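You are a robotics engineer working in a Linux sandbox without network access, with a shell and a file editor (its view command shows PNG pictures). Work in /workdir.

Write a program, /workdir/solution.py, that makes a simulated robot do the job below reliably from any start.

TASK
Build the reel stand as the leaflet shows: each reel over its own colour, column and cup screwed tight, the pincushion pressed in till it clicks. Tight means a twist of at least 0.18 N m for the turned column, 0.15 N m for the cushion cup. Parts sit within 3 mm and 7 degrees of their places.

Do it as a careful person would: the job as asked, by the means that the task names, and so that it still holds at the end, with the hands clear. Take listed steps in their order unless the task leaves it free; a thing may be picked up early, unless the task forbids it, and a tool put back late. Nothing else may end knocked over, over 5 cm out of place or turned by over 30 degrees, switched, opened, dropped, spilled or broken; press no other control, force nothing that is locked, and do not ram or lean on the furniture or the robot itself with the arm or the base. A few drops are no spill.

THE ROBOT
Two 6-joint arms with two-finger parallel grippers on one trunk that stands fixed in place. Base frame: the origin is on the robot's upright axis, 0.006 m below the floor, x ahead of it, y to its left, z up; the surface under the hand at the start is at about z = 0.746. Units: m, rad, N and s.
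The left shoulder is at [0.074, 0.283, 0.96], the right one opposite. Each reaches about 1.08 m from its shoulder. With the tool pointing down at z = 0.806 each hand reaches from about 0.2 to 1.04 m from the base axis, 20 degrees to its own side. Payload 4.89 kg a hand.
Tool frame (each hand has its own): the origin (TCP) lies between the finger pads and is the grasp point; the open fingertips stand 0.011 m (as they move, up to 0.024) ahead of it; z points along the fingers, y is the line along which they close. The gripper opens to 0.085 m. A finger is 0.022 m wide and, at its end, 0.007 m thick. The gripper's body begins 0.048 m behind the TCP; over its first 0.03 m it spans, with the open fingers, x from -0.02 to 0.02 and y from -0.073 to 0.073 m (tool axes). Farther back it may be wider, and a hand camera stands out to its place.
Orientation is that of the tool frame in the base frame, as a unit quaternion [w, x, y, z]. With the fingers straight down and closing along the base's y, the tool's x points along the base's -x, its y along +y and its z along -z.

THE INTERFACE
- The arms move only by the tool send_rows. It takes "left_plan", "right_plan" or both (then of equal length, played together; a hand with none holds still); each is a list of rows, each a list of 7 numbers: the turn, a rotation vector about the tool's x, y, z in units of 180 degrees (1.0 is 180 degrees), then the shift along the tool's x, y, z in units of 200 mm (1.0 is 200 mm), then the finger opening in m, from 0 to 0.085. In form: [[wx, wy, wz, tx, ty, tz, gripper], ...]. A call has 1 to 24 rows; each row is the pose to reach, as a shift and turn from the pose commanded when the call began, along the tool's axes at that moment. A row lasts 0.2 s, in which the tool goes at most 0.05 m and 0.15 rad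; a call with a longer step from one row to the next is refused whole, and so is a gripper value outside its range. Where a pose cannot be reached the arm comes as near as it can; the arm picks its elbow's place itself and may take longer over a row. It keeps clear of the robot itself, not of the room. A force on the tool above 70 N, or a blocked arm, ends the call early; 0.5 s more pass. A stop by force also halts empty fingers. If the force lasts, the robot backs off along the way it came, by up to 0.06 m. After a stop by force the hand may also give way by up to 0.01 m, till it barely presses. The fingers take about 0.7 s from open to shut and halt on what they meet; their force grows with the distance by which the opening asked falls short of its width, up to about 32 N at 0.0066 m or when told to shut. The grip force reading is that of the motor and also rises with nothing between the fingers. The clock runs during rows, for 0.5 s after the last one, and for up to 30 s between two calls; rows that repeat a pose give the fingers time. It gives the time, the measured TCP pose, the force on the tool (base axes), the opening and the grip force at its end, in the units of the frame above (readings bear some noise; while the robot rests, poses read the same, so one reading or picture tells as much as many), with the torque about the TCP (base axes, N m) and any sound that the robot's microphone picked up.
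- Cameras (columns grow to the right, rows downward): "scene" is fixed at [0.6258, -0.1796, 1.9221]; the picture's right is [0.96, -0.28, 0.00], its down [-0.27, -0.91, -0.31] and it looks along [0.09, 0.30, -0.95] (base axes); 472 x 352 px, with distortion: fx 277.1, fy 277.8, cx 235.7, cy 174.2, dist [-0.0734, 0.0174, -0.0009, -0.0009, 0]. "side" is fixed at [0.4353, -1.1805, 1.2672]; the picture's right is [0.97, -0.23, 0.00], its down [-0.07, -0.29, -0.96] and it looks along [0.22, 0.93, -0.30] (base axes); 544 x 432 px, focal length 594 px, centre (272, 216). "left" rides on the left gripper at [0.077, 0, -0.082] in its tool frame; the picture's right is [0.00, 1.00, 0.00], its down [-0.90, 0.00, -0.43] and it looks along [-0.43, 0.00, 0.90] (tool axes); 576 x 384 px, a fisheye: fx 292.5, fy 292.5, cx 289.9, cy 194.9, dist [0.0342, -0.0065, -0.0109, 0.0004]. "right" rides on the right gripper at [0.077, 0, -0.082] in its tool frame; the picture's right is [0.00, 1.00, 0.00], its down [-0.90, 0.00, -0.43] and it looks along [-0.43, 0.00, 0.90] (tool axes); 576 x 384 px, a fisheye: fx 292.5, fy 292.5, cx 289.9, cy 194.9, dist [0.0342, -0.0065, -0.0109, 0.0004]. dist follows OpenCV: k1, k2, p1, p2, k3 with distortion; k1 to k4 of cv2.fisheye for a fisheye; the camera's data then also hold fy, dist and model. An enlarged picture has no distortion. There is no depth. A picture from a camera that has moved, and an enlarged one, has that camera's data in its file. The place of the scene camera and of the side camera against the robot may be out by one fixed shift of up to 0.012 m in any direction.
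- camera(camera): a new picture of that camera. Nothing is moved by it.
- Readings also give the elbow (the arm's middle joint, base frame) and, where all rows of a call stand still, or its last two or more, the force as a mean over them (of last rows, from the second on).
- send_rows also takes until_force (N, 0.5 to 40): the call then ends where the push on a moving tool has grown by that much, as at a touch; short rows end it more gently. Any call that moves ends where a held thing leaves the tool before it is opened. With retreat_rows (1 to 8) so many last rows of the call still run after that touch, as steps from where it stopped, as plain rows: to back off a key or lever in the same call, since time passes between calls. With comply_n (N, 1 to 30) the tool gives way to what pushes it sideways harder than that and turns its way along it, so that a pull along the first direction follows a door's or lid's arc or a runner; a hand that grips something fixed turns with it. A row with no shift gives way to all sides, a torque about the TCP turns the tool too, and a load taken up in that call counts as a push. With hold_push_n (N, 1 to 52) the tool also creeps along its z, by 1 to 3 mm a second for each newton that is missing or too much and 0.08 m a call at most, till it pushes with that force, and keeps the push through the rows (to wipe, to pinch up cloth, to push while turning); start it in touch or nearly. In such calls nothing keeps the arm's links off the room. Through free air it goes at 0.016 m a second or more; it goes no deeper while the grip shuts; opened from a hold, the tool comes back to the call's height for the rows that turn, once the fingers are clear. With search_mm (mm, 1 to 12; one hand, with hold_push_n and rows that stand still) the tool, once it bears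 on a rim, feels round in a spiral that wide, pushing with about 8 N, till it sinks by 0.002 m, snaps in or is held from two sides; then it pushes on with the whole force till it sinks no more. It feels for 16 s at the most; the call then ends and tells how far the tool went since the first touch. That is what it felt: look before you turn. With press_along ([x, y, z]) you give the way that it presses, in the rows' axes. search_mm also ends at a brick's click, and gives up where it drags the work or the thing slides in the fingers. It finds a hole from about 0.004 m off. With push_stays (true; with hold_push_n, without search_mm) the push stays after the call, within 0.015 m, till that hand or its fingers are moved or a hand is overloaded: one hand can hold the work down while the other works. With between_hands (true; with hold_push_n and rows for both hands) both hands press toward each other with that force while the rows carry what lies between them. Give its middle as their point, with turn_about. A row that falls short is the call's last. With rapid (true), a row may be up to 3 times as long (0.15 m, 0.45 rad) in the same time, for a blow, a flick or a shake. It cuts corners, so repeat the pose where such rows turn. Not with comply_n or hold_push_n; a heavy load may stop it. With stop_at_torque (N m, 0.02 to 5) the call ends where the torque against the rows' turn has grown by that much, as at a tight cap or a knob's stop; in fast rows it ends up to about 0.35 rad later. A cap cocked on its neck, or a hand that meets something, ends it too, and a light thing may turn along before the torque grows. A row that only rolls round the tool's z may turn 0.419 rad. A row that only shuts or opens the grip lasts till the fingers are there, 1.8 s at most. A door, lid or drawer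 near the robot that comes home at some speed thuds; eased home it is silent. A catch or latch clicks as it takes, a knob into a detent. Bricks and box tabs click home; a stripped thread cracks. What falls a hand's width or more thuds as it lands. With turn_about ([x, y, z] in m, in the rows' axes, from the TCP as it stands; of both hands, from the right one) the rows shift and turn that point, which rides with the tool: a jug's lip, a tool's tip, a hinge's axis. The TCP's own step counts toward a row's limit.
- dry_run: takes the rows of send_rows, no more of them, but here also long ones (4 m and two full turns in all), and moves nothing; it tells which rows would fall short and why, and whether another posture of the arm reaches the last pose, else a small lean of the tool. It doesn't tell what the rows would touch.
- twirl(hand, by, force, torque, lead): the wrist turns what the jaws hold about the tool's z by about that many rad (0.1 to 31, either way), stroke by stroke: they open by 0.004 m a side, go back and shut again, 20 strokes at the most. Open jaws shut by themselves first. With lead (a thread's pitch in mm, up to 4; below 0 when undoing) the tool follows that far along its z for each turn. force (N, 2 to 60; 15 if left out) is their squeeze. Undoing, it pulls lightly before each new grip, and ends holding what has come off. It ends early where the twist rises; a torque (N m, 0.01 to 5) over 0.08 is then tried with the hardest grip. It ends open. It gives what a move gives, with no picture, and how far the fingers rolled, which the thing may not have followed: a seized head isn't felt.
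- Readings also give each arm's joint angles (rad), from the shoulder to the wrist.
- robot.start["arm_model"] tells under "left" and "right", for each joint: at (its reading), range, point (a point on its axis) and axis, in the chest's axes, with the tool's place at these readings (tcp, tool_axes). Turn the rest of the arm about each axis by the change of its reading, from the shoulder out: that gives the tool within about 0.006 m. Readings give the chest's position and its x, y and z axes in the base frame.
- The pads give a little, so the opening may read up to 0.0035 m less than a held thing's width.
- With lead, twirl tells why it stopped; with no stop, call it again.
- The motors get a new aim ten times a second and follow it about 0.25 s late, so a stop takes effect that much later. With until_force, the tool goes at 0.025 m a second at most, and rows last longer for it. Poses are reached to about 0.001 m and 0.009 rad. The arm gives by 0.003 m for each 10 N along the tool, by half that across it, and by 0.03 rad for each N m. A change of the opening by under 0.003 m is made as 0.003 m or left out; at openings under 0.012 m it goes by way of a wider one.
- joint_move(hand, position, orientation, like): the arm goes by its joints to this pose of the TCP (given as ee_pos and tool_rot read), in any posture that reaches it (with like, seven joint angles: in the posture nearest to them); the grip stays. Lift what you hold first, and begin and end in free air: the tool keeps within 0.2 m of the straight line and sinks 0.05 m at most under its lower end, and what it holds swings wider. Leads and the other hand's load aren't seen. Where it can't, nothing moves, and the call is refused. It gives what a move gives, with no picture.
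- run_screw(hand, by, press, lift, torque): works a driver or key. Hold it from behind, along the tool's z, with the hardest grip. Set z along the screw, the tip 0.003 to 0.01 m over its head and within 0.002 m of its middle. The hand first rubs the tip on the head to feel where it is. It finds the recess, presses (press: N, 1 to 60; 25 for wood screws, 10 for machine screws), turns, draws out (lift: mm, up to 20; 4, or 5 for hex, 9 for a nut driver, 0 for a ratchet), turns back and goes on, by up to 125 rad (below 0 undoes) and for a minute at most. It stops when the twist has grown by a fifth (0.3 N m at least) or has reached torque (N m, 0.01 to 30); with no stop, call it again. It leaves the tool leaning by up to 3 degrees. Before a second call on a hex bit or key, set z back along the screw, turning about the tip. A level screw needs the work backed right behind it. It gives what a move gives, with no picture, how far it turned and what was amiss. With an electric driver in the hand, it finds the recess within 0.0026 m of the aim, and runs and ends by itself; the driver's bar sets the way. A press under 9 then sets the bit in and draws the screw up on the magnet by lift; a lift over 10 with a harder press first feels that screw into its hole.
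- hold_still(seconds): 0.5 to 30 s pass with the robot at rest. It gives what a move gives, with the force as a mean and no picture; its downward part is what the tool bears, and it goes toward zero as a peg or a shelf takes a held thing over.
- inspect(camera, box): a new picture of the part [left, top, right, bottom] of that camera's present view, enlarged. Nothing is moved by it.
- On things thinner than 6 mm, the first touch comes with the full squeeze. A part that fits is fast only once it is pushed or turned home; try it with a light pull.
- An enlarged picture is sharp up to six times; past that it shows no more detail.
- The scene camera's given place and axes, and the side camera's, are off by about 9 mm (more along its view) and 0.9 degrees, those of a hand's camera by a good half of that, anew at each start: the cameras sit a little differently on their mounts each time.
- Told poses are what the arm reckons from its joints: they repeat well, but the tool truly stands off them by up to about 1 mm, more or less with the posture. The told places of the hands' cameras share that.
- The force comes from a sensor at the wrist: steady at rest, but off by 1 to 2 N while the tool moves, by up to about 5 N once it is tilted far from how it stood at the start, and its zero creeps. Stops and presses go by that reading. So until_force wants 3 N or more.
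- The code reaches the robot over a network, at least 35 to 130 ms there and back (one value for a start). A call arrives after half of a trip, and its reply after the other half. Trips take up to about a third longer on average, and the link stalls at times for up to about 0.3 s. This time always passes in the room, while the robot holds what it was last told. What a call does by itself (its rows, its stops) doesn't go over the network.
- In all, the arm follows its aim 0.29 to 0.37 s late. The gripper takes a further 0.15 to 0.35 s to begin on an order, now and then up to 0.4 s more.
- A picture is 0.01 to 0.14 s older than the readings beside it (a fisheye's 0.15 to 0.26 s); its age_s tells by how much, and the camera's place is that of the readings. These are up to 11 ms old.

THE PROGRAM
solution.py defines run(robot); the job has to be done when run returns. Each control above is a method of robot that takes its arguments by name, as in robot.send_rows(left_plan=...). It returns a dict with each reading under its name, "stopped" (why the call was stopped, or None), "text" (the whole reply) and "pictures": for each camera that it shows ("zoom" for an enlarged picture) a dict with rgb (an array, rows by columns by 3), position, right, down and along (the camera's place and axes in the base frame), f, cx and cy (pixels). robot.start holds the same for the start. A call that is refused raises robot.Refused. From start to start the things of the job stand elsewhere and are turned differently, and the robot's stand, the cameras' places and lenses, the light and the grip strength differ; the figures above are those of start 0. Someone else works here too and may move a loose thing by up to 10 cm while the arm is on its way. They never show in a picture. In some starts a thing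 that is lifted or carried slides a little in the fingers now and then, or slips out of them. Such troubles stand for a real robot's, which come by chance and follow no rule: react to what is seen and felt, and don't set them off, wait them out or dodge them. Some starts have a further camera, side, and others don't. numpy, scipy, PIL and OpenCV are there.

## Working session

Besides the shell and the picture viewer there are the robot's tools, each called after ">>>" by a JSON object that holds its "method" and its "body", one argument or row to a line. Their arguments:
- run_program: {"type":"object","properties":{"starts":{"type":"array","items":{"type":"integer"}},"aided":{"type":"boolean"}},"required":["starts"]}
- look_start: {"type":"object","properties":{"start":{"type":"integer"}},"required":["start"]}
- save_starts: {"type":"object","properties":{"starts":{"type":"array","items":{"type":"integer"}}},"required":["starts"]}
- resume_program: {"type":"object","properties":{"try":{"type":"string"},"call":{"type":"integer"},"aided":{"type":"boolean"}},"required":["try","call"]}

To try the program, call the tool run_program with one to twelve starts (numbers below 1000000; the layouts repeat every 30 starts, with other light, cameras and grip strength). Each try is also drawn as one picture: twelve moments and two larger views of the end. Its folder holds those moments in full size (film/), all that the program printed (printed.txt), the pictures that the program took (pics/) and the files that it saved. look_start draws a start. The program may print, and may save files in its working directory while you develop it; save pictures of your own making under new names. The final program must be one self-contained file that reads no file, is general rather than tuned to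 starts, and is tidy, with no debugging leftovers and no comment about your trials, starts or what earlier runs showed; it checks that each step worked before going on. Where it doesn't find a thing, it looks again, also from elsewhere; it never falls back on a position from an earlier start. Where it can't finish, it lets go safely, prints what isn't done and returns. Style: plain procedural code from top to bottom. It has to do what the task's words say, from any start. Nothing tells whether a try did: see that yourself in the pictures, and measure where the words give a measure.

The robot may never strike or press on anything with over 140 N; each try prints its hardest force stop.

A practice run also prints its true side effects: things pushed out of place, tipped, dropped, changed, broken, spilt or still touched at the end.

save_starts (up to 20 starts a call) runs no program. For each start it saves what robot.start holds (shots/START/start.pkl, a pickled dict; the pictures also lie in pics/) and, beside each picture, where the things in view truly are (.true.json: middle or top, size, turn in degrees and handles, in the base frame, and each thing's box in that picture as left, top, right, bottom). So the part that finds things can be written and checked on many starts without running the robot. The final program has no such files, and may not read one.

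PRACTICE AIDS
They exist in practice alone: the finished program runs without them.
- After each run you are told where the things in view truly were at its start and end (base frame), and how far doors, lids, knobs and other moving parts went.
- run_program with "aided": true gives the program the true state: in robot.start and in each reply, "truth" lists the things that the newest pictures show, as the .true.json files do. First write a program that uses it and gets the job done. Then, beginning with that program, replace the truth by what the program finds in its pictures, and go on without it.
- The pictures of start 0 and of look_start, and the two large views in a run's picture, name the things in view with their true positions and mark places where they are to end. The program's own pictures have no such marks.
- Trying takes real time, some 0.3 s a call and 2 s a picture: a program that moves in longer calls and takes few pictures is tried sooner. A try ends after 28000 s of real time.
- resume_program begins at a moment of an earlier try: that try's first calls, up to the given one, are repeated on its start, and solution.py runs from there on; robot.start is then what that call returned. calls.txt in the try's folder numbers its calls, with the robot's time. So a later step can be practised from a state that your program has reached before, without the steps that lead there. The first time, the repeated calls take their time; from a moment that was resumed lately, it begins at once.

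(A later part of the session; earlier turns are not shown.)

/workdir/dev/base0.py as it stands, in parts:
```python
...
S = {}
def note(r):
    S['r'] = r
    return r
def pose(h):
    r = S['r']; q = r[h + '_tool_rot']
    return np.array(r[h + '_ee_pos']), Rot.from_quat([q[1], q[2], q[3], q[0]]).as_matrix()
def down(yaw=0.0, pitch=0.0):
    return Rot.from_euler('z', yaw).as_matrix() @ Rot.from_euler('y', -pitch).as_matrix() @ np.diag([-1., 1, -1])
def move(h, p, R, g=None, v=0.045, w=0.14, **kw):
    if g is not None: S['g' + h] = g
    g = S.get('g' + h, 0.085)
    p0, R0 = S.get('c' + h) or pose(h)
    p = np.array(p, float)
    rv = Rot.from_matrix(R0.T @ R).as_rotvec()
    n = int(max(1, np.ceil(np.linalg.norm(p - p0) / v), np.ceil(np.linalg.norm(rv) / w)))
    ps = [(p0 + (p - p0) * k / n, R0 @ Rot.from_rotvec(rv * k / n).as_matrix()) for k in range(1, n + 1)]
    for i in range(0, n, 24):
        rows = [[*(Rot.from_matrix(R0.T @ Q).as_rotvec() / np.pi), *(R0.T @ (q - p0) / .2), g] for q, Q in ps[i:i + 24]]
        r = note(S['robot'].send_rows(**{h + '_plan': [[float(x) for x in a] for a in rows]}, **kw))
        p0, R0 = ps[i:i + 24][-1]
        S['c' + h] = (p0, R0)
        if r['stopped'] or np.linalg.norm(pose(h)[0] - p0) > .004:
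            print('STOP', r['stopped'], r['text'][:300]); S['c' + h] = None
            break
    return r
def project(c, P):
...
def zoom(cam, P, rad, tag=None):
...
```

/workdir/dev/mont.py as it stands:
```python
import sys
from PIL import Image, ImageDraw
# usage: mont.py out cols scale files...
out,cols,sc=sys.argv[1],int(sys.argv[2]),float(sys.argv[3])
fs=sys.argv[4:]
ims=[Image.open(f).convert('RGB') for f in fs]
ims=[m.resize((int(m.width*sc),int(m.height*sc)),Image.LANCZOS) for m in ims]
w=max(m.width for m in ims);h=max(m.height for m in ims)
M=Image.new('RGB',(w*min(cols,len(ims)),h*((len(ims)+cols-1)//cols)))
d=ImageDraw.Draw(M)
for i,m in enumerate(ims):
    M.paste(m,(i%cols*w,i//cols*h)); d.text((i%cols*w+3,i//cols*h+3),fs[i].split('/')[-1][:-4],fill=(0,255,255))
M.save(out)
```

View /workdir/pics/a.png

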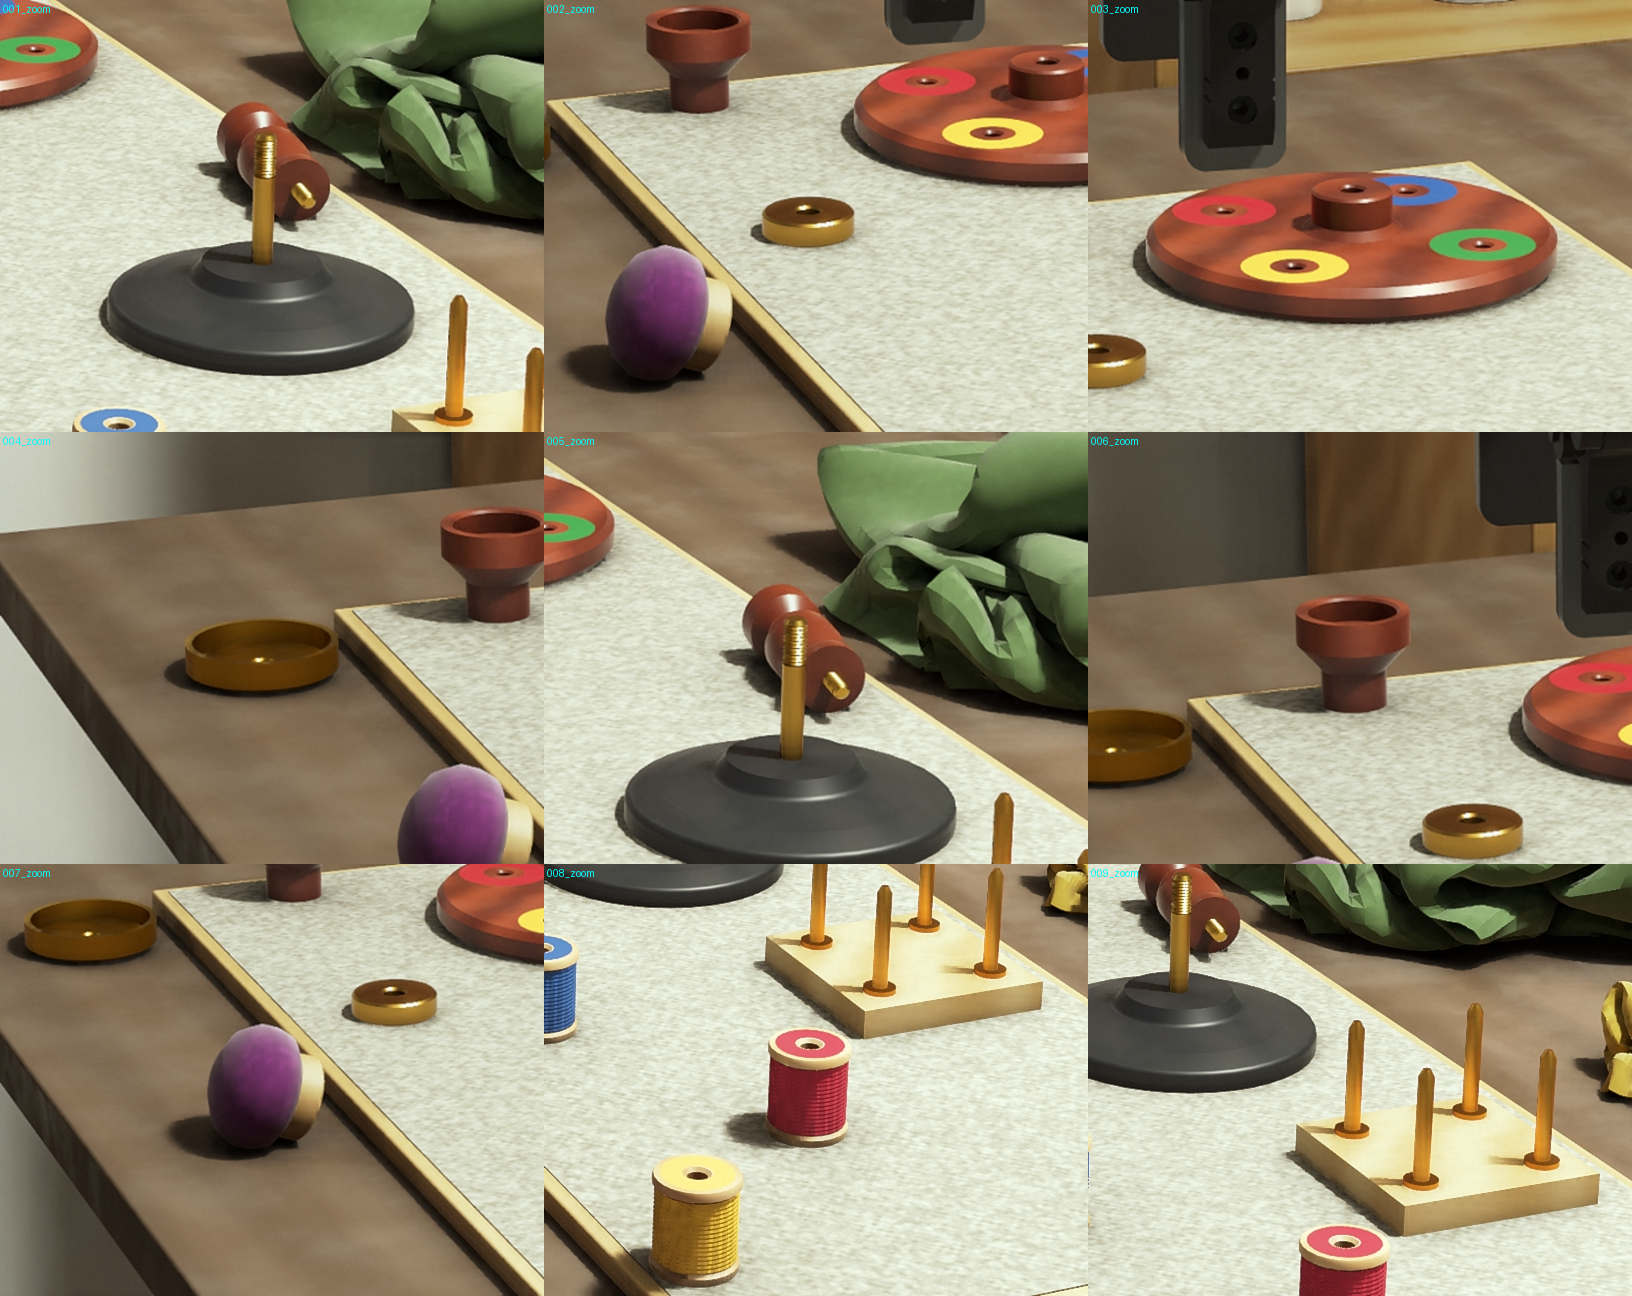

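View /workdir/pics/b.png

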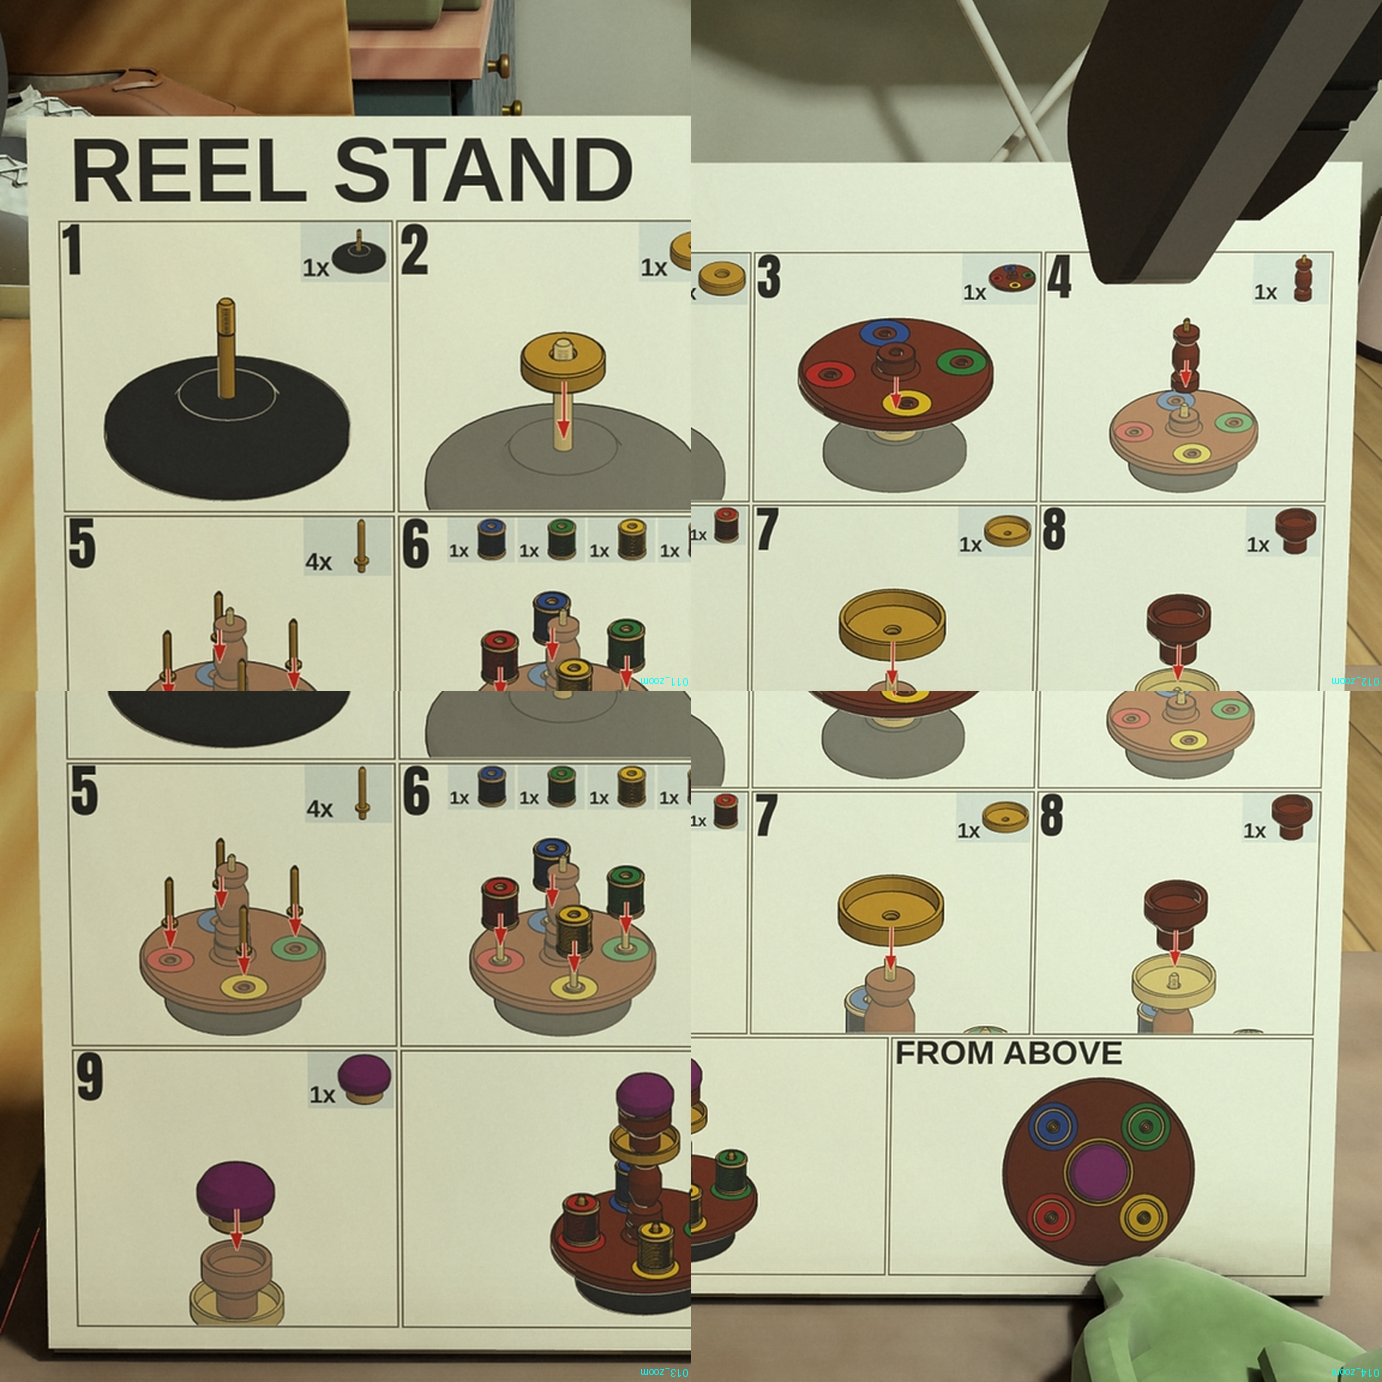

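View /workdir/pics/c.png

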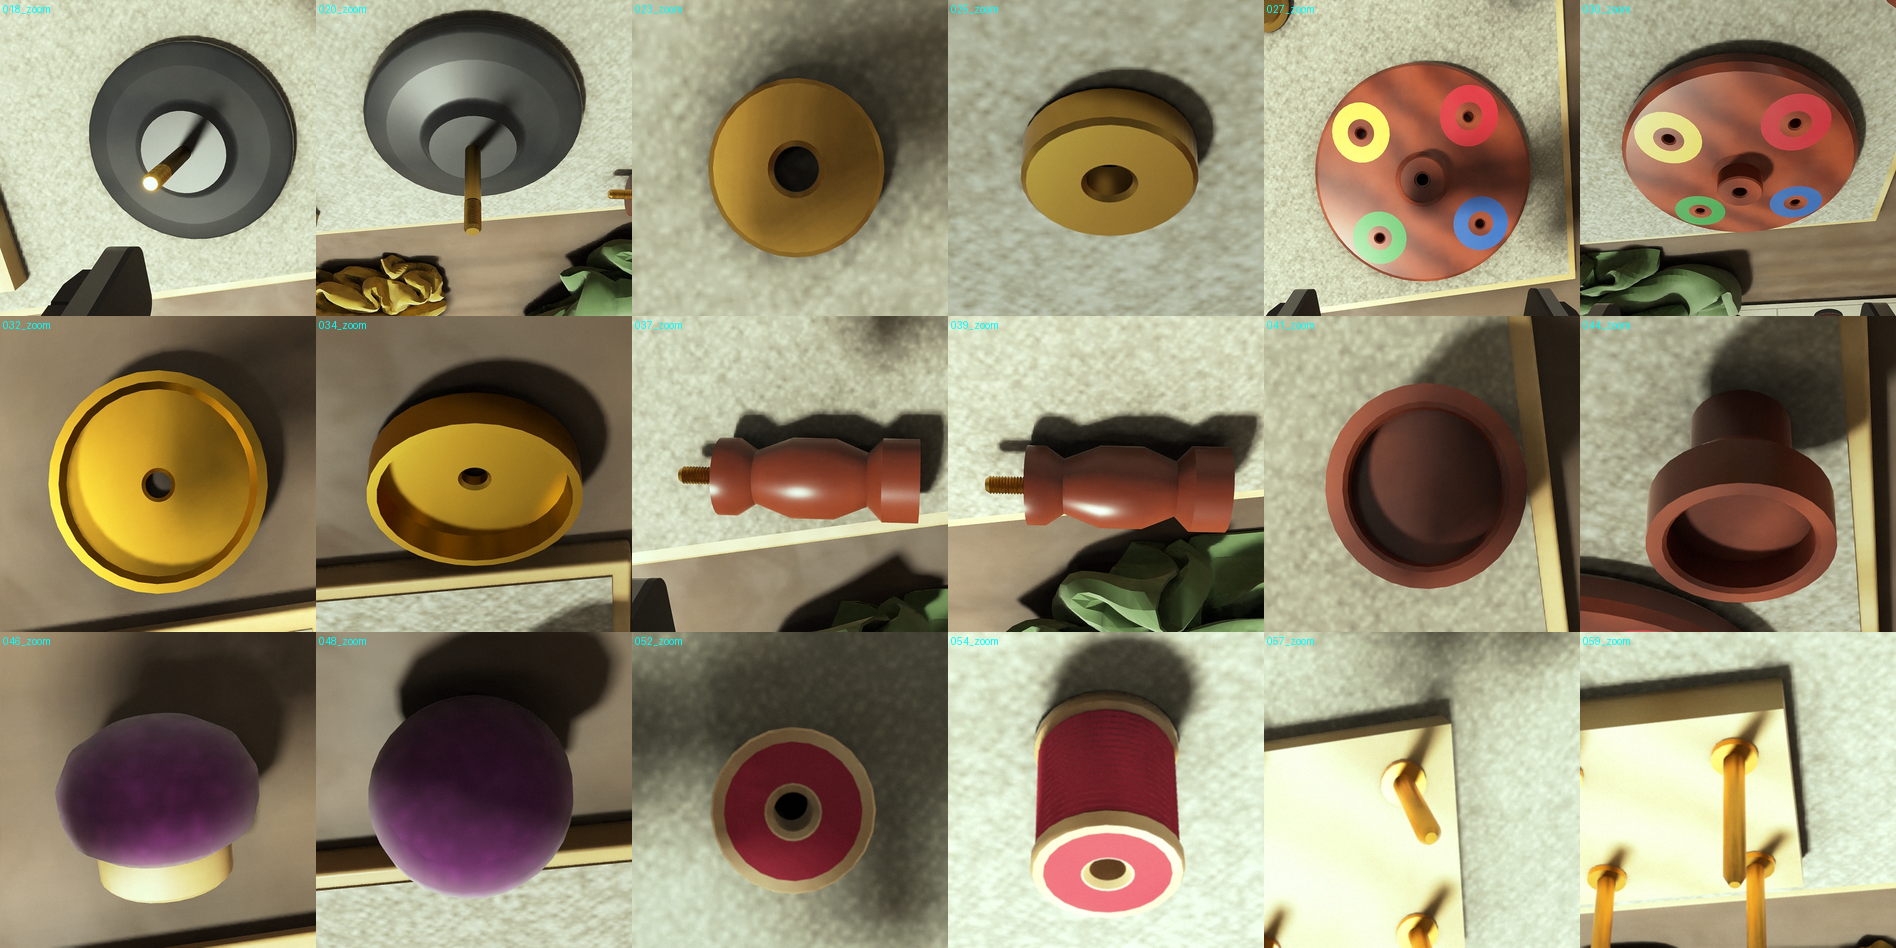

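```bash
cd /workdir; cat dev/base0.py > solution.py; cat >> solution.py <<'E'
def run(robot):
    S['robot'] = robot; note(robot.start)
    T = {}
    for o in robot.start['truth']: T.setdefault(o['name'].split()[-1], []).append(np.array(o['centre']))
    out = []
    def keep(tag, h, v):
        out.append(dict(tag=tag, hand=h, view=v, pose=pose(h), opening=S['r'][h + '_opening'], q=S['r'][h + '_joint angles']))
    c = robot.start['pictures']['side']
    P = np.array([0.5, -0.2, 1.0]); d = P - c['position']; yaw = np.arctan2(d[1], d[0]) - np.pi / 2
    move('left', [0.4, 0.4, 1.1], down())
    for y, g in [(0, .085), (np.pi / 2, .085), (np.pi / 2, .04), (np.pi / 2, .006)]:
        move('right', P, down(yaw + y), g); note(robot.hold_still(seconds=1))
        keep('grip', 'right', zoom('side', P + [0, 0, .12], .17))
        keep('grip', 'right', zoom('side', P + [0, 0, .04], .075))
    zb = T['board'][0][2] - .001
    F = np.array([0.5, -0.1, zb])
    for g in [0.085, 0.07, 0.055, 0.04, 0.02, 0.0]:
        move('right', F + [0, 0, .1], down(), g); note(robot.hold_still(seconds=1))
        keep('finger', 'right', zoom('right', pose('right')[0], g / 2 + .02))
        move('right', F + [0, 0, .03], down()); r0 = note(robot.hold_still(seconds=.5))
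        r = move('right', F + [0, 0, .005], down(), v=.0015, until_force=4)
        print('touch', g, r['stopped'], r['right_ee_pos'], r['right_wrist_force'], r0['right_wrist_force'], r['right_opening'])
        if g == 0: print(r['text'])
        r = note(robot.hold_still(seconds=.5)); print('   ', r['right_ee_pos'], r['right_wrist_force'], zb)
    move('right', F + [0, 0, .2], down(), .085)
    for h, items in [('right', [('foot', .07), ('reel', .026), ('pin', .035), ('pincushion', .032)]), ('left', [('foot', .07), ('washer', .025), ('tier', .085), ('dish', .035), ('column', .048), ('cup', .032)])]:
        for n, rad in items:
            for yaw, pitch in [(0, -.25), (-1.4, .1), (-.7, .6), (0, .8), (.7, .45), (1.4, .2)]:
                if h == 'left' and n in ('tier', 'cup') and yaw < 0: pitch = min(pitch, .1)
                R = down(yaw, pitch)
                cc = T[n][0] - (.22 + .04 * (pitch > .5)) * (R @ [-.25, 0, .968])
                move(h, cc - R @ [.077, 0, -.082], R); note(robot.hold_still(seconds=.5))
                keep(n, h, zoom(h, T[n][0], rad))
            move(h, T[n][0] + [0, 0, .2], down())
        move(h, [0.4, -0.4 if h == 'right' else .4, 1.1], down())
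    pickle.dump((out, robot.start['truth']), open('views.pkl', 'wb'))
E
sed -i "s/print('STOP', r\['stopped'\], r\['text'\]\[:300\])/print('STOP', r['stopped'], np.round(pose(h)[0] - p0, 4))/; /print(tag, z/d" solution.py
```

```text
(no output)
```

>>> {"method": "run_program", "body": {
  "starts": [8],
  "aided": true
}}

```text
start 8: the program crashed; ended at 17 s after 17 calls; force stops 0; side effects: none; picture: runs/005_start8/film.png
truly, at the start (base frame, m): iron foot middle [0.395, -0.003, 0.79], turned -100.0 degrees; brass washer middle [0.37, 0.217, 0.749], turned 48.0 degrees; reel tier middle [0.603, 0.389, 0.769], turned -126.0 degrees; button dish middle [0.408, 0.305, 0.761], turned -164.0 degrees; reel pin middle [0.547, -0.158, 0.783], turned -93.0 degrees; cotton reel middle [0.454, -0.41, 0.772], turned -55.0 degrees; reel pin middle [0.597, -0.161, 0.783], turned -93.0 degrees; cotton reel middle [0.372, -0.229, 0.772], turned -72.0 degrees; reel pin middle [0.544, -0.208, 0.783], turned -93.0 degrees; cotton reel middle [0.394, -0.297, 0.772], turned 78.0 degrees; reel pin middle [0.594, -0.21, 0.783], turned -93.0 degrees; cotton reel middle [0.554, -0.311, 0.772], turned 24.0 degrees; turned column middle [0.482, 0.161, 0.768], turned 154.0 degrees; cushion cup middle [0.424, 0.447, 0.763], turned 13.0 degrees; velvet pincushion middle [0.522, -0.442, 0.762], turned -88.0 degrees; yellow long-sleeved top middle [0.762, -0.191, 0.774], its own corners (two of the hem, then the upper outer ends) [[0.723, -0.269, 0.746], [0.688, -0.126, 0.748], [0.761, -0.095, 0.755], [0.782, -0.189, 0.748]], the middle of its top edge [0.803, -0.166, 0.769], 17% lying open
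truly, at the end (base frame, m): iron foot middle [0.395, -0.003, 0.79], turned -100.0 degrees; brass washer middle [0.37, 0.217, 0.749], turned 48.0 degrees; reel tier middle [0.603, 0.389, 0.769], turned -126.0 degrees; button dish middle [0.408, 0.305, 0.761], turned -164.0 degrees; reel pin middle [0.547, -0.158, 0.783], turned -93.0 degrees; cotton reel middle [0.454, -0.41, 0.772], turned -55.0 degrees; reel pin middle [0.597, -0.161, 0.783], turned -93.0 degrees; cotton reel middle [0.372, -0.229, 0.772], turned -72.0 degrees; reel pin middle [0.544, -0.208, 0.783], turned -93.0 degrees; cotton reel middle [0.394, -0.297, 0.772], turned 78.0 degrees; reel pin middle [0.594, -0.21, 0.783], turned -93.0 degrees; cotton reel middle [0.554, -0.311, 0.772], turned 24.0 degrees; turned column middle [0.482, 0.161, 0.768], turned 154.0 degrees; cushion cup middle [0.424, 0.447, 0.763], turned 13.0 degrees; velvet pincushion middle [0.522, -0.442, 0.762], turned -88.0 degrees; grey work board middle [0.51, -0.001, 0.756], turned -93.0 degrees
Traceback (most recent call last):
  File "solution.py", line 76, in run
    zb = T['board'][0][2] - .001
         ~^^^^^^^^^
KeyError: 'board'
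```

```bash
cd /workdir; R=$(ls -d runs/*start8|tail -1); ls $R; head -60 $R/printed.txt; F=($(ls $R/pics/*zoom.png)); python3 dev/mont.py pics/a.png 4 .85 ${F[@]:0:9} ${F[11]} ${F[12]} ${F[13]}
```

```text
calls.txt
film
film.png
pics
printed.txt
solution.py
Traceback (most recent call last):
  File "solution.py", line 76, in run
    zb = T['board'][0][2] - .001
         ~^^^^^^^^^
KeyError: 'board'
```

View /workdir/pics/a.png

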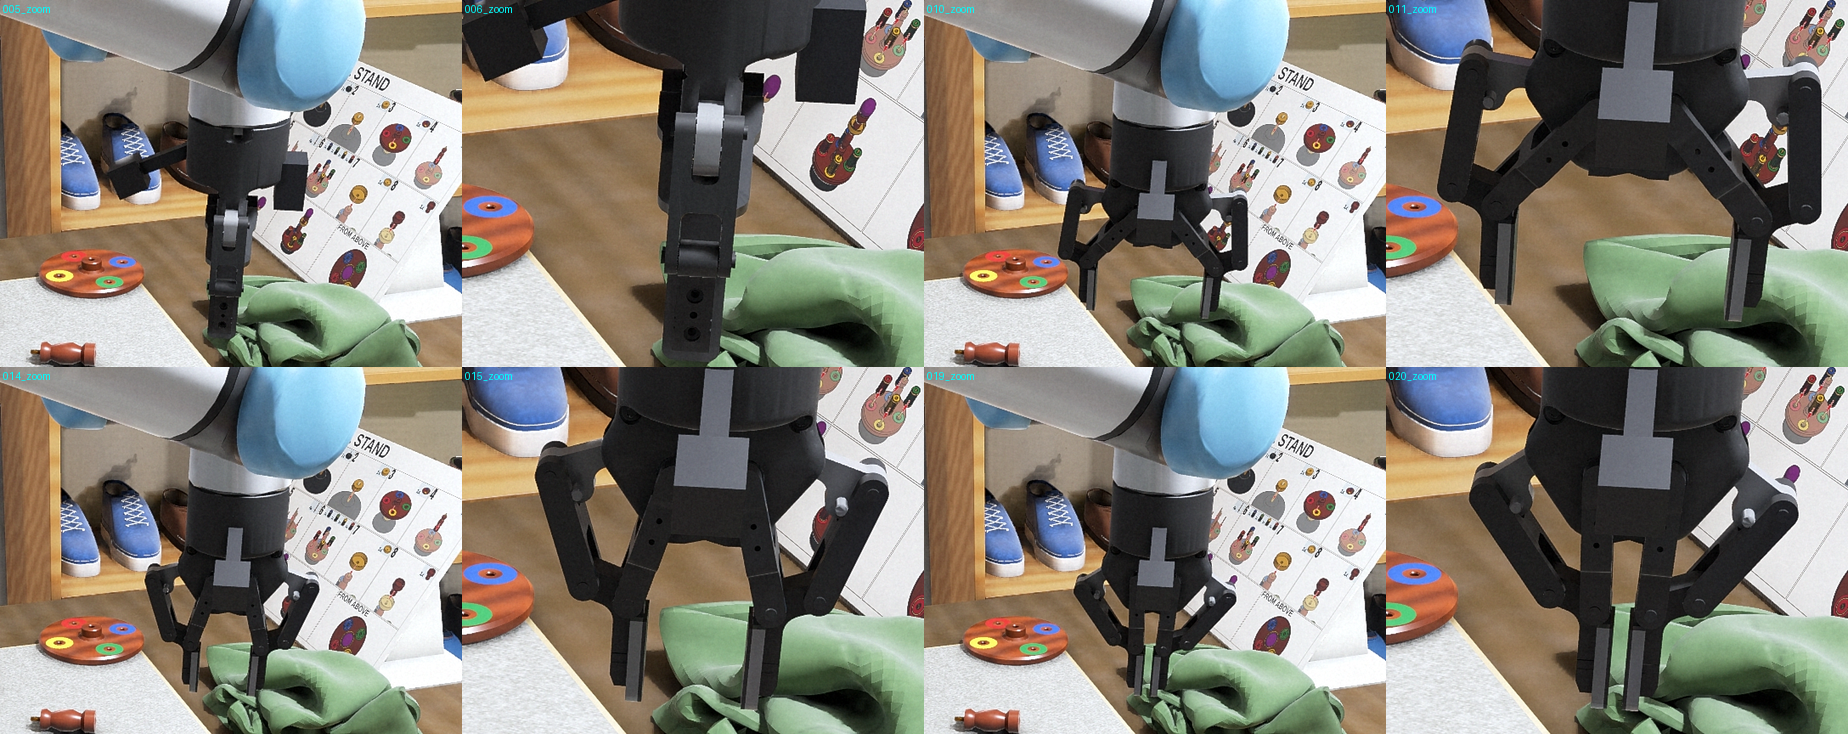

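```bash
cd /workdir; sed -i "s/zb = T\['board'\]\[0\]\[2\] - .001/zb = T['reel'][0][2] - .017/; s/for y, g in \[(0, .085).*/for y, g in []:/" solution.py
```

```text
(no output)
```

>>> {"method": "run_program", "body": {
  "starts": [8],
  "aided": true
}}

```text
start 8: the program ran to its end; ended at 284 s after 236 calls; force stops 0; side effects: none; picture: runs/006_start8/film.png
truly, at the start (base frame, m): iron foot middle [0.395, -0.003, 0.79], turned -100.0 degrees; brass washer middle [0.37, 0.217, 0.749], turned 48.0 degrees; reel tier middle [0.603, 0.389, 0.769], turned -126.0 degrees; button dish middle [0.408, 0.305, 0.761], turned -164.0 degrees; reel pin middle [0.547, -0.158, 0.783], turned -93.0 degrees; cotton reel middle [0.454, -0.41, 0.772], turned -55.0 degrees; reel pin middle [0.597, -0.161, 0.783], turned -93.0 degrees; cotton reel middle [0.372, -0.229, 0.772], turned -72.0 degrees; reel pin middle [0.544, -0.208, 0.783], turned -93.0 degrees; cotton reel middle [0.394, -0.297, 0.772], turned 78.0 degrees; reel pin middle [0.594, -0.21, 0.783], turned -93.0 degrees; cotton reel middle [0.554, -0.311, 0.772], turned 24.0 degrees; turned column middle [0.482, 0.161, 0.768], turned 154.0 degrees; cushion cup middle [0.424, 0.447, 0.763], turned 13.0 degrees; velvet pincushion middle [0.522, -0.442, 0.762], turned -88.0 degrees; yellow long-sleeved top middle [0.762, -0.191, 0.774], its own corners (two of the hem, then the upper outer ends) [[0.723, -0.269, 0.746], [0.688, -0.126, 0.748], [0.761, -0.095, 0.755], [0.782, -0.189, 0.748]], the middle of its top edge [0.803, -0.166, 0.769], 17% lying open
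truly, at the end (base frame, m): iron foot middle [0.395, -0.003, 0.79], turned -100.0 degrees; brass washer middle [0.37, 0.217, 0.749], turned 48.0 degrees; reel tier middle [0.603, 0.389, 0.769], turned -126.0 degrees; button dish middle [0.408, 0.305, 0.761], turned -164.0 degrees; reel pin middle [0.547, -0.158, 0.783], turned -93.0 degrees; cotton reel middle [0.454, -0.41, 0.772], turned -55.0 degrees; reel pin middle [0.597, -0.161, 0.783], turned -93.0 degrees; cotton reel middle [0.372, -0.229, 0.772], turned -72.0 degrees; reel pin middle [0.544, -0.208, 0.783], turned -93.0 degrees; cotton reel middle [0.394, -0.297, 0.772], turned 78.0 degrees; reel pin middle [0.594, -0.21, 0.783], turned -93.0 degrees; cotton reel middle [0.554, -0.311, 0.772], turned 24.0 degrees; turned column middle [0.481, 0.158, 0.768], turned -121.0 degrees; cushion cup middle [0.424, 0.447, 0.763], turned 13.0 degrees; velvet pincushion middle [0.522, -0.442, 0.762], turned -88.0 degrees
 -0.1003, 0.7765] [0.1, -0.3, 0.6] 0.755
STOP stopped in row 7 (right hand): the force on the tool changed by as much as was asked; the commanded pose now lies on the row's line, as far along as the tool got [ 0.0002 -0.0001  0.0182]
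touch 0.02 stopped in row 7 (right hand): the force on the tool changed by as much as was asked; the commanded pose now lies on the row's line, as far along as the tool got [0.5002, -0.1001, 0.7782] [0.0, -0.1, 0.7] [0.1, -0.1, 0.2] 0.0203
    [0.5002, -0.1001, 0.7782] [0.0, -0.1, 0.1] 0.755
STOP stopped in row 7 (right hand): the force on the tool changed by as much as was asked; the commanded pose now lies on the row's line, as far along as the tool got [ 0.     -0.0002  0.0179]
touch 0.0 stopped in row 7 (right hand): the force on the tool changed by as much as was asked; the commanded pose now lies on the row's line, as far along as the tool got [0.5, -0.1002, 0.7779] [0.1, 0.0, 0.6] [0.2, 0.2, 0.5] 0.0
clock: 57.6
left_ee_pos: [0.3999, 0.3999, 1.0998]
left_tool_rot: [0.001, 0.0, 1.0, 0.0]
left_wrist_force: [0.0, -0.9, -0.2]
left_ft_torque: [0.13, 0.01, -0.01]
left_opening: 0.085
left_gripper_force: 0.0
left_joint angles: [-0.346, -0.435, 0.0, 2.016, 1.581, 1.571, -0.346]
left_elbow: [-0.1059, 0.353, 1.3449]
right_ee_pos: [0.5, -0.1002, 0.7779]
right_tool_rot: [0.0, 0.0, 1.0, 0.0]
right_wrist_force: [0.1, 0.0, 0.6]
right_ft_torque: [-0.01, 0.03, 0.02]
right_opening: 0.0
right_gripper_force: 19.9
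right_joint angles: [0.379, 0.48, 0.0, 2.032, 2.51, 1.571, 0.38]
right_elbow: [0.2401, -0.3408, 1.3369]
right joints allow a turn about the tool's z of: [2.618, -3.316]
chest position: [0.0, 0.0001, 0.9599]
chest axes: [[1.0, 0.0, 0.0], [0.0, 1.0, 0.0], [0.0, 0.0, 1.0]]
stopped in row 7 (right hand): the force on the tool changed by as much as was asked; the commanded pose now lies on the row's line, as far along as the tool got
    [0.5, -0.1002, 0.7779] [-0.1, 0.1, 0.2] 0.755
STOP None [0.0398 0.0464 0.0167]
STOP None [-0.0451  0.0703  0.016 ]
STOP None [-0.0727  0.0508  0.0108]
STOP None [0.0309 0.0345 0.013 ]
STOP None [-0.0527  0.0568  0.0122]
STOP None [ 0.0249 -0.0235 -0.0059]
STOP None [0.0728 0.0318 0.0141]
STOP None [-0.0117  0.0546  0.0135]
STOP None [-0.0393  0.0352  0.0083]
STOP None [ 0.0073 -0.0062 -0.0019]
STOP None [0.0549 0.0489 0.0181]
STOP None [-0.0295  0.0718  0.0174]
STOP None [-0.0571  0.0522  0.0122]
STOP None [ 0.0653 -0.0035  0.0025]
STOP None [-0.0197  0.0204  0.0018]
STOP None [-0.046   0.0004 -0.0032]
```

```bash
cd /workdir; R=$(ls -d runs/*start8|tail -1); ls $R; grep -v "^left_\|^chest" $R/printed.txt | head -60 ; F=($(ls $R/pics/*zoom.png)); python3 dev/mont.py pics/a.png 12 .27 ${F[@]}
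```

```text
calls.txt
film
film.png
pics
printed.txt
solution.py
views.pkl
STOP stopped in row 16 (right hand): the force on the tool changed by as much as was asked; the commanded pose now lies on the row's line, as far along as the tool got [0.0003 0.0002 0.0051]
touch 0.085 stopped in row 16 (right hand): the force on the tool changed by as much as was asked; the commanded pose now lies on the row's line, as far along as the tool got [0.5003, -0.0998, 0.7651] [0.4, -0.5, 0.5] [0.0, -0.7, 0.3] 0.085
    [0.5003, -0.0998, 0.7651] [0.1, -0.6, 0.1] 0.755
STOP stopped in row 12 (right hand): the force on the tool changed by as much as was asked; the commanded pose now lies on the row's line, as far along as the tool got [-0.0002 -0.0001  0.0104]
touch 0.07 stopped in row 12 (right hand): the force on the tool changed by as much as was asked; the commanded pose now lies on the row's line, as far along as the tool got [0.4998, -0.1001, 0.7704] [0.0, -0.6, 0.4] [0.3, -0.2, 0.2] 0.0706
    [0.4998, -0.1001, 0.7704] [0.0, -0.7, 0.3] 0.755
STOP stopped in row 10 (right hand): the force on the tool changed by as much as was asked; the commanded pose now lies on the row's line, as far along as the tool got [0.0001 0.0002 0.0141]
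touch 0.055 stopped in row 10 (right hand): the force on the tool changed by as much as was asked; the commanded pose now lies on the row's line, as far along as the tool got [0.5001, -0.0998, 0.7741] [0.3, -0.2, 0.5] [0.3, -0.4, -0.2] 0.0554
    [0.5001, -0.0998, 0.7741] [0.1, -0.3, 0.1] 0.755
STOP stopped in row 9 (right hand): the force on the tool changed by as much as was asked; the commanded pose now lies on the row's line, as far along as the tool got [ 0.     -0.0003  0.0165]
touch 0.04 stopped in row 9 (right hand): the force on the tool changed by as much as was asked; the commanded pose now lies on the row's line, as far along as the tool got [0.5, -0.1003, 0.7765] [0.1, -0.2, 1.2] [-0.3, -0.4, 0.3] 0.0406
    [0.5, -0.1003, 0.7765] [0.1, -0.3, 0.6] 0.755
STOP stopped in row 7 (right hand): the force on the tool changed by as much as was asked; the commanded pose now lies on the row's line, as far along as the tool got [ 0.0002 -0.0001  0.0182]
touch 0.02 stopped in row 7 (right hand): the force on the tool changed by as much as was asked; the commanded pose now lies on the row's line, as far along as the tool got [0.5002, -0.1001, 0.7782] [0.0, -0.1, 0.7] [0.1, -0.1, 0.2] 0.0203
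    [0.5002, -0.1001, 0.7782] [0.0, -0.1, 0.1] 0.755
STOP stopped in row 7 (right hand): the force on the tool changed by as much as was asked; the commanded pose now lies on the row's line, as far along as the tool got [ 0.     -0.0002  0.0179]
touch 0.0 stopped in row 7 (right hand): the force on the tool changed by as much as was asked; the commanded pose now lies on the row's line, as far along as the tool got [0.5, -0.1002, 0.7779] [0.1, 0.0, 0.6] [0.2, 0.2, 0.5] 0.0
clock: 57.6
right_ee_pos: [0.5, -0.1002, 0.7779]
right_tool_rot: [0.0, 0.0, 1.0, 0.0]
right_wrist_force: [0.1, 0.0, 0.6]
right_ft_torque: [-0.01, 0.03, 0.02]
right_opening: 0.0
right_gripper_force: 19.9
right_joint angles: [0.379, 0.48, 0.0, 2.032, 2.51, 1.571, 0.38]
right_elbow: [0.2401, -0.3408, 1.3369]
right joints allow a turn about the tool's z of: [2.618, -3.316]
stopped in row 7 (right hand): the force on the tool changed by as much as was asked; the commanded pose now lies on the row's line, as far along as the tool got
    [0.5, -0.1002, 0.7779] [-0.1, 0.1, 0.2] 0.755
STOP None [0.0398 0.0464 0.0167]
STOP None [-0.0451  0.0703  0.016 ]
STOP None [-0.0727  0.0508  0.0108]
STOP None [0.0309 0.0345 0.013 ]
STOP None [-0.0527  0.0568  0.0122]
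STOP None [ 0.0249 -0.0235 -0.0059]
STOP None [0.0728 0.0318 0.0141]
STOP None [-0.0117  0.0546  0.0135]
STOP None [-0.0393  0.0352  0.0083]
STOP None [ 0.0073 -0.0062 -0.0019]
STOP None [0.0549 0.0489 0.0181]
STOP None [-0.0295  0.0718  0.0174]
STOP None [-0.0571  0.0522  0.0122]
STOP None [ 0.0653 -0.0035  0.0025]
STOP None [-0.0197  0.0204  0.0018]
STOP None [-0.046   0.0004 -0.0032]
```

View /workdir/pics/a.png

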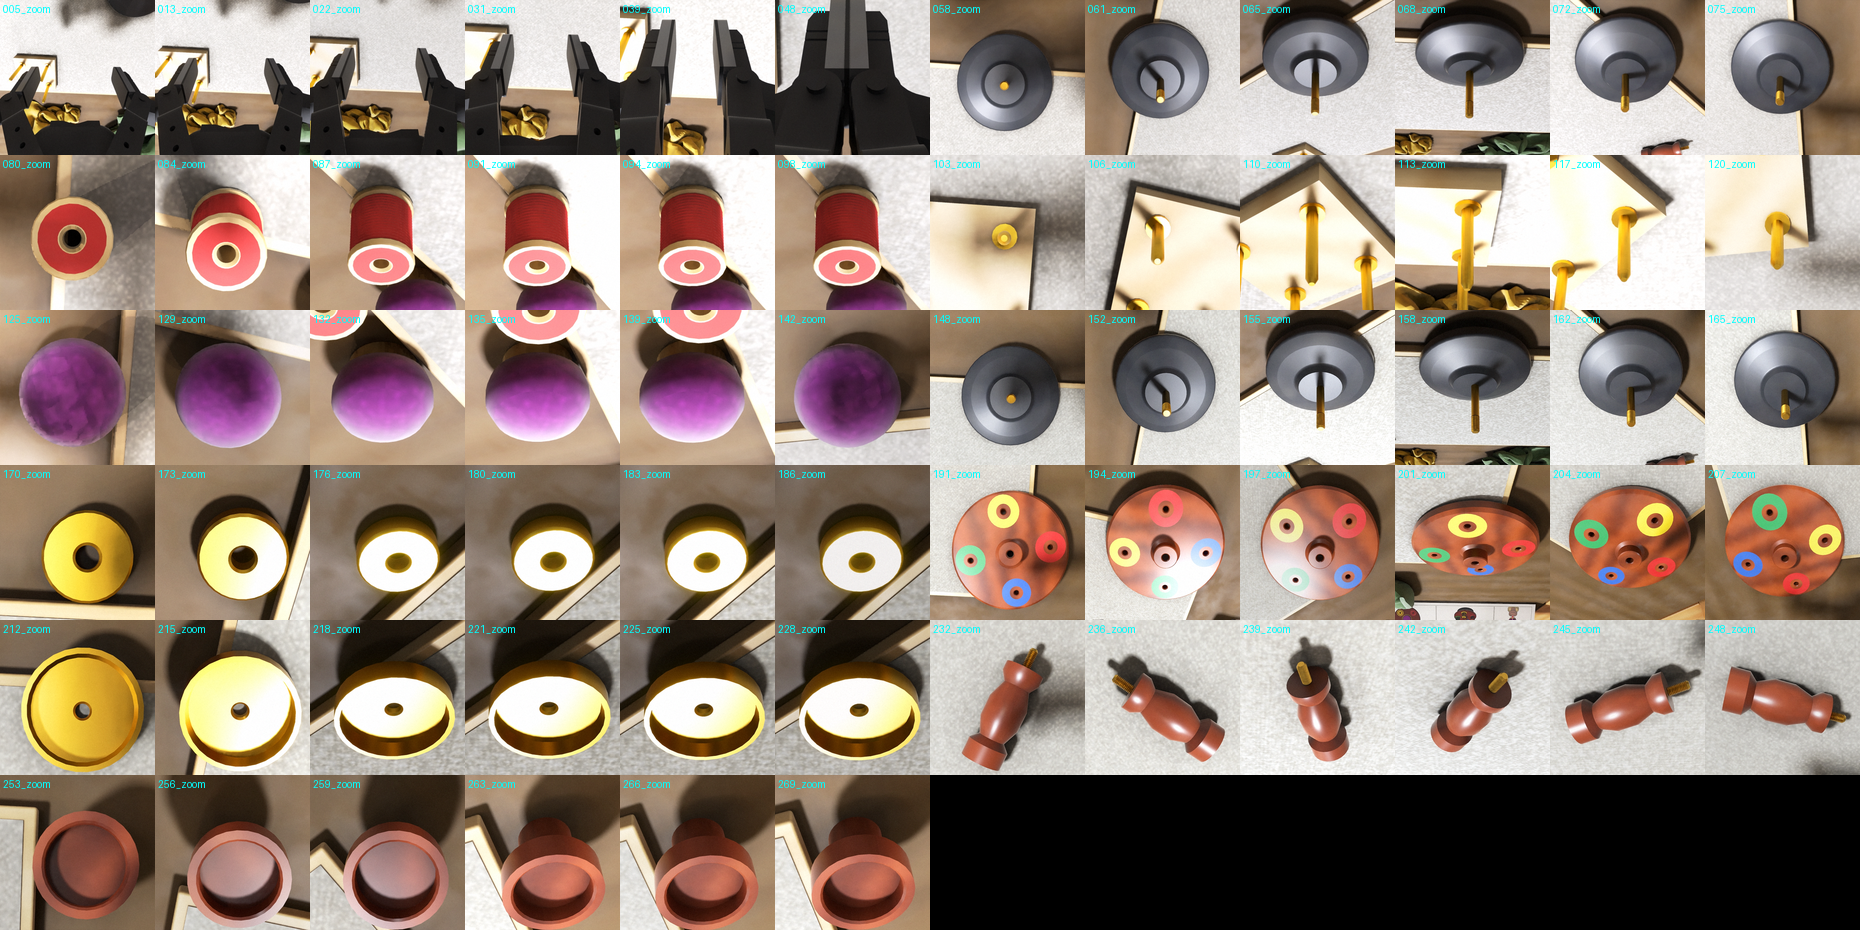

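```bash
cd /workdir; cat > dev/truth.py <<'E'
import json,glob,pickle,numpy as np
def things(i):
    th=[]
    for f in glob.glob(f'/workdir/shots/{i}/pics/*.true.json'):
        for o in json.load(open(f))['things']:
            if not any(o['name']==p['name'] and o['centre']==p['centre'] for p in th): th.append(o)
    return th
def start(i): return pickle.load(open(f'/workdir/shots/{i}/start.pkl','rb'))
E
cat > /tmp/o.py <<'E'
import sys; sys.path.insert(0,'/workdir/dev')
from truth import *; from base0 import project
import cv2
ims=[]
for i in range(30):
    th=things(i); b=[o for o in th if o['name']=='grey work board']
    if not b: continue
    b=b[0]; a=np.radians(b['yaw']+90); R=np.array([[np.cos(a),-np.sin(a),0],[np.sin(a),np.cos(a),0],[0,0,1]])
    o=np.array(b['centre']); o[2]=b['foot_top_z'][0]
    s=start(i)
    print(i,'pins',((np.mean([p['centre'] for p in th if p['name']=='reel pin'],0)-o)@R).round(3),'left',((s['left_ee_pos']-o)@R).round(2),'elbow',((s['left_elbow']-o)@R).round(2),'cam',((s['pictures']['scene']['position']-o)@R).round(2),s['pictures']['scene']['f'],s['pictures']['left']['f'],s['pictures']['left']['rgb'].shape)
    if i in (0,1,2,4,5,10,14,15):
        X,Y=np.meshgrid(np.arange(.6,-.9,-.004),np.arange(1.2,-.7,-.004),indexing='ij')
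        P=np.stack([X,Y,0*X],-1)@R.T+o
        c=s['pictures']['scene']; u=project(c,P).astype('f4')
        m=cv2.remap(c['rgb'],u[...,0],u[...,1],cv2.INTER_LINEAR)
        for y in (.5,.6,.7,.8): cv2.line(m,(int((1.2-y)/.004),0),(int((1.2-y)/.004),400),(0,255,255),1)
        for x in (-.2,.2): cv2.line(m,(0,int((.6-x)/.004)),(500,int((.6-x)/.004)),(0,255,255),1)
        ims.append(m)
cv2.imwrite('/workdir/pics/a.png',np.vstack([np.hstack(ims[:4]),np.hstack(ims[4:8])])[...,::-1])
E
python3 /tmp/o.py
```

```text
0 pins [ 0.07  -0.18   0.039] left [-0.22  0.29  0.33] elbow [-0.71  0.43  0.64] cam [-0.23 -0.23  1.18] 277.1 292.5 (384, 576, 3)
1 pins [ 0.068 -0.18   0.039] left [-0.2   0.23  0.35] elbow [-0.67  0.39  0.64] cam [ 0.14 -0.07  1.24] 353.8 292.5 (384, 576, 3)
2 pins [ 0.071 -0.179  0.039] left [-0.09  0.37  0.3 ] elbow [-0.59  0.4   0.63] cam [0.01 0.11 1.26] 298.1 292.5 (384, 576, 3)
3 pins [ 0.069 -0.18   0.039] left [-0.26  0.26  0.25] elbow [-0.7   0.47  0.63] cam [-0.2   0.1   1.21] 307.7 292.5 (384, 576, 3)
4 pins [ 0.072 -0.18   0.039] left [-0.12  0.3   0.25] elbow [-0.6   0.32  0.63] cam [-0.29 -0.39  1.29] 329.7 292.5 (384, 576, 3)
5 pins [ 0.071 -0.18   0.038] left [-0.22  0.18  0.3 ] elbow [-0.69  0.33  0.63] cam [-0.17  0.17  1.21] 304.7 292.5 (384, 576, 3)
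7 pins [ 0.071 -0.18   0.039] left [-0.25  0.18  0.28] elbow [-0.71  0.34  0.64] cam [-0.36  0.29  1.16] 389.1 292.5 (384, 576, 3)
9 pins [ 0.07  -0.179  0.039] left [-0.14  0.31  0.25] elbow [-0.62  0.3   0.64] cam [-0.25 -0.17  1.19] 288.2 292.5 (384, 576, 3)
10 pins [ 0.07  -0.18   0.039] left [-0.22  0.23  0.25] elbow [-0.7   0.23  0.64] cam [-0.2   0.41  1.13] 338.2 292.5 (384, 576, 3)
11 pins [ 0.071 -0.18   0.039] left [-0.13  0.37  0.25] elbow [-0.62  0.39  0.63] cam [-0.32 -0.24  1.16] 286.8 292.5 (384, 576, 3)
15 pins [ 0.071 -0.18   0.039] left [-0.17  0.31  0.26] elbow [-0.64  0.46  0.63] cam [-0.12  0.35  1.15] 342.2 292.5 (384, 576, 3)
16 pins [ 0.071 -0.179  0.039] left [0.01 0.21 0.32] elbow [-0.34  0.57  0.64] cam [-0.23  0.17  1.2 ] 322.4 292.5 (384, 576, 3)
17 pins [ 0.071 -0.18   0.038] left [-0.16  0.25  0.3 ] elbow [-0.64  0.4   0.64] cam [-0.22 -0.23  1.17] 264.2 292.5 (384, 576, 3)
18 pins [ 0.07  -0.18   0.038] left [-0.16  0.22  0.35] elbow [-0.66  0.29  0.64] cam [-0.15  0.37  1.17] 328.6 292.5 (384, 576, 3)
20 pins [ 0.069 -0.18   0.039] left [-0.23  0.31  0.35] elbow [-0.71  0.46  0.65] cam [-0.3  -0.19  1.18] 281.8 292.5 (384, 576, 3)
21 pins [ 0.069 -0.18   0.039] left [-0.02  0.35  0.34] elbow [-0.47  0.57  0.63] cam [-0.33 -0.15  1.51] 407.1 292.5 (384, 576, 3)
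22 pins [ 0.069 -0.18   0.039] left [-0.2   0.14  0.3 ] elbow [-0.64  0.38  0.64] cam [-0.13  0.28  1.19] 359.2 292.5 (384, 576, 3)
24 pins [ 0.069 -0.18   0.039] left [-0.18  0.19  0.28] elbow [-0.63  0.39  0.64] cam [-0.13  0.1   1.19] 330.0 292.5 (384, 576, 3)
27 pins [ 0.069 -0.18   0.039] left [-0.25  0.33  0.35] elbow [-0.72  0.49  0.64] cam [-0.25  0.12  1.2 ] 363.4 292.5 (384, 576, 3)Traceback (most recent call last):
  File "/tmp/o.py", line 20, in <module>
    cv2.imwrite('/workdir/pics/a.png',np.vstack([np.hstack(ims[:4]),np.hstack(ims[4:8])])[...,::-1])
                                      ~~~~~~~~~^^^^^^^^^^^^^^^^^^^^^^^^^^^^^^^^^^^^^^^^^^
    return _nx.concatenate(arrs, 0, dtype=dtype, casting=casting)
           ~~~~~~~~~~~~~~~^^^^^^^^^^^^^^^^^^^^^^^^^^^^^^^^^^^^^^^
ValueError: all the input array dimensions except for the concatenation axis must match exactly, but along dimension 1, the array at index 0 has size 1900 and the array at index 1 has size 1425
```

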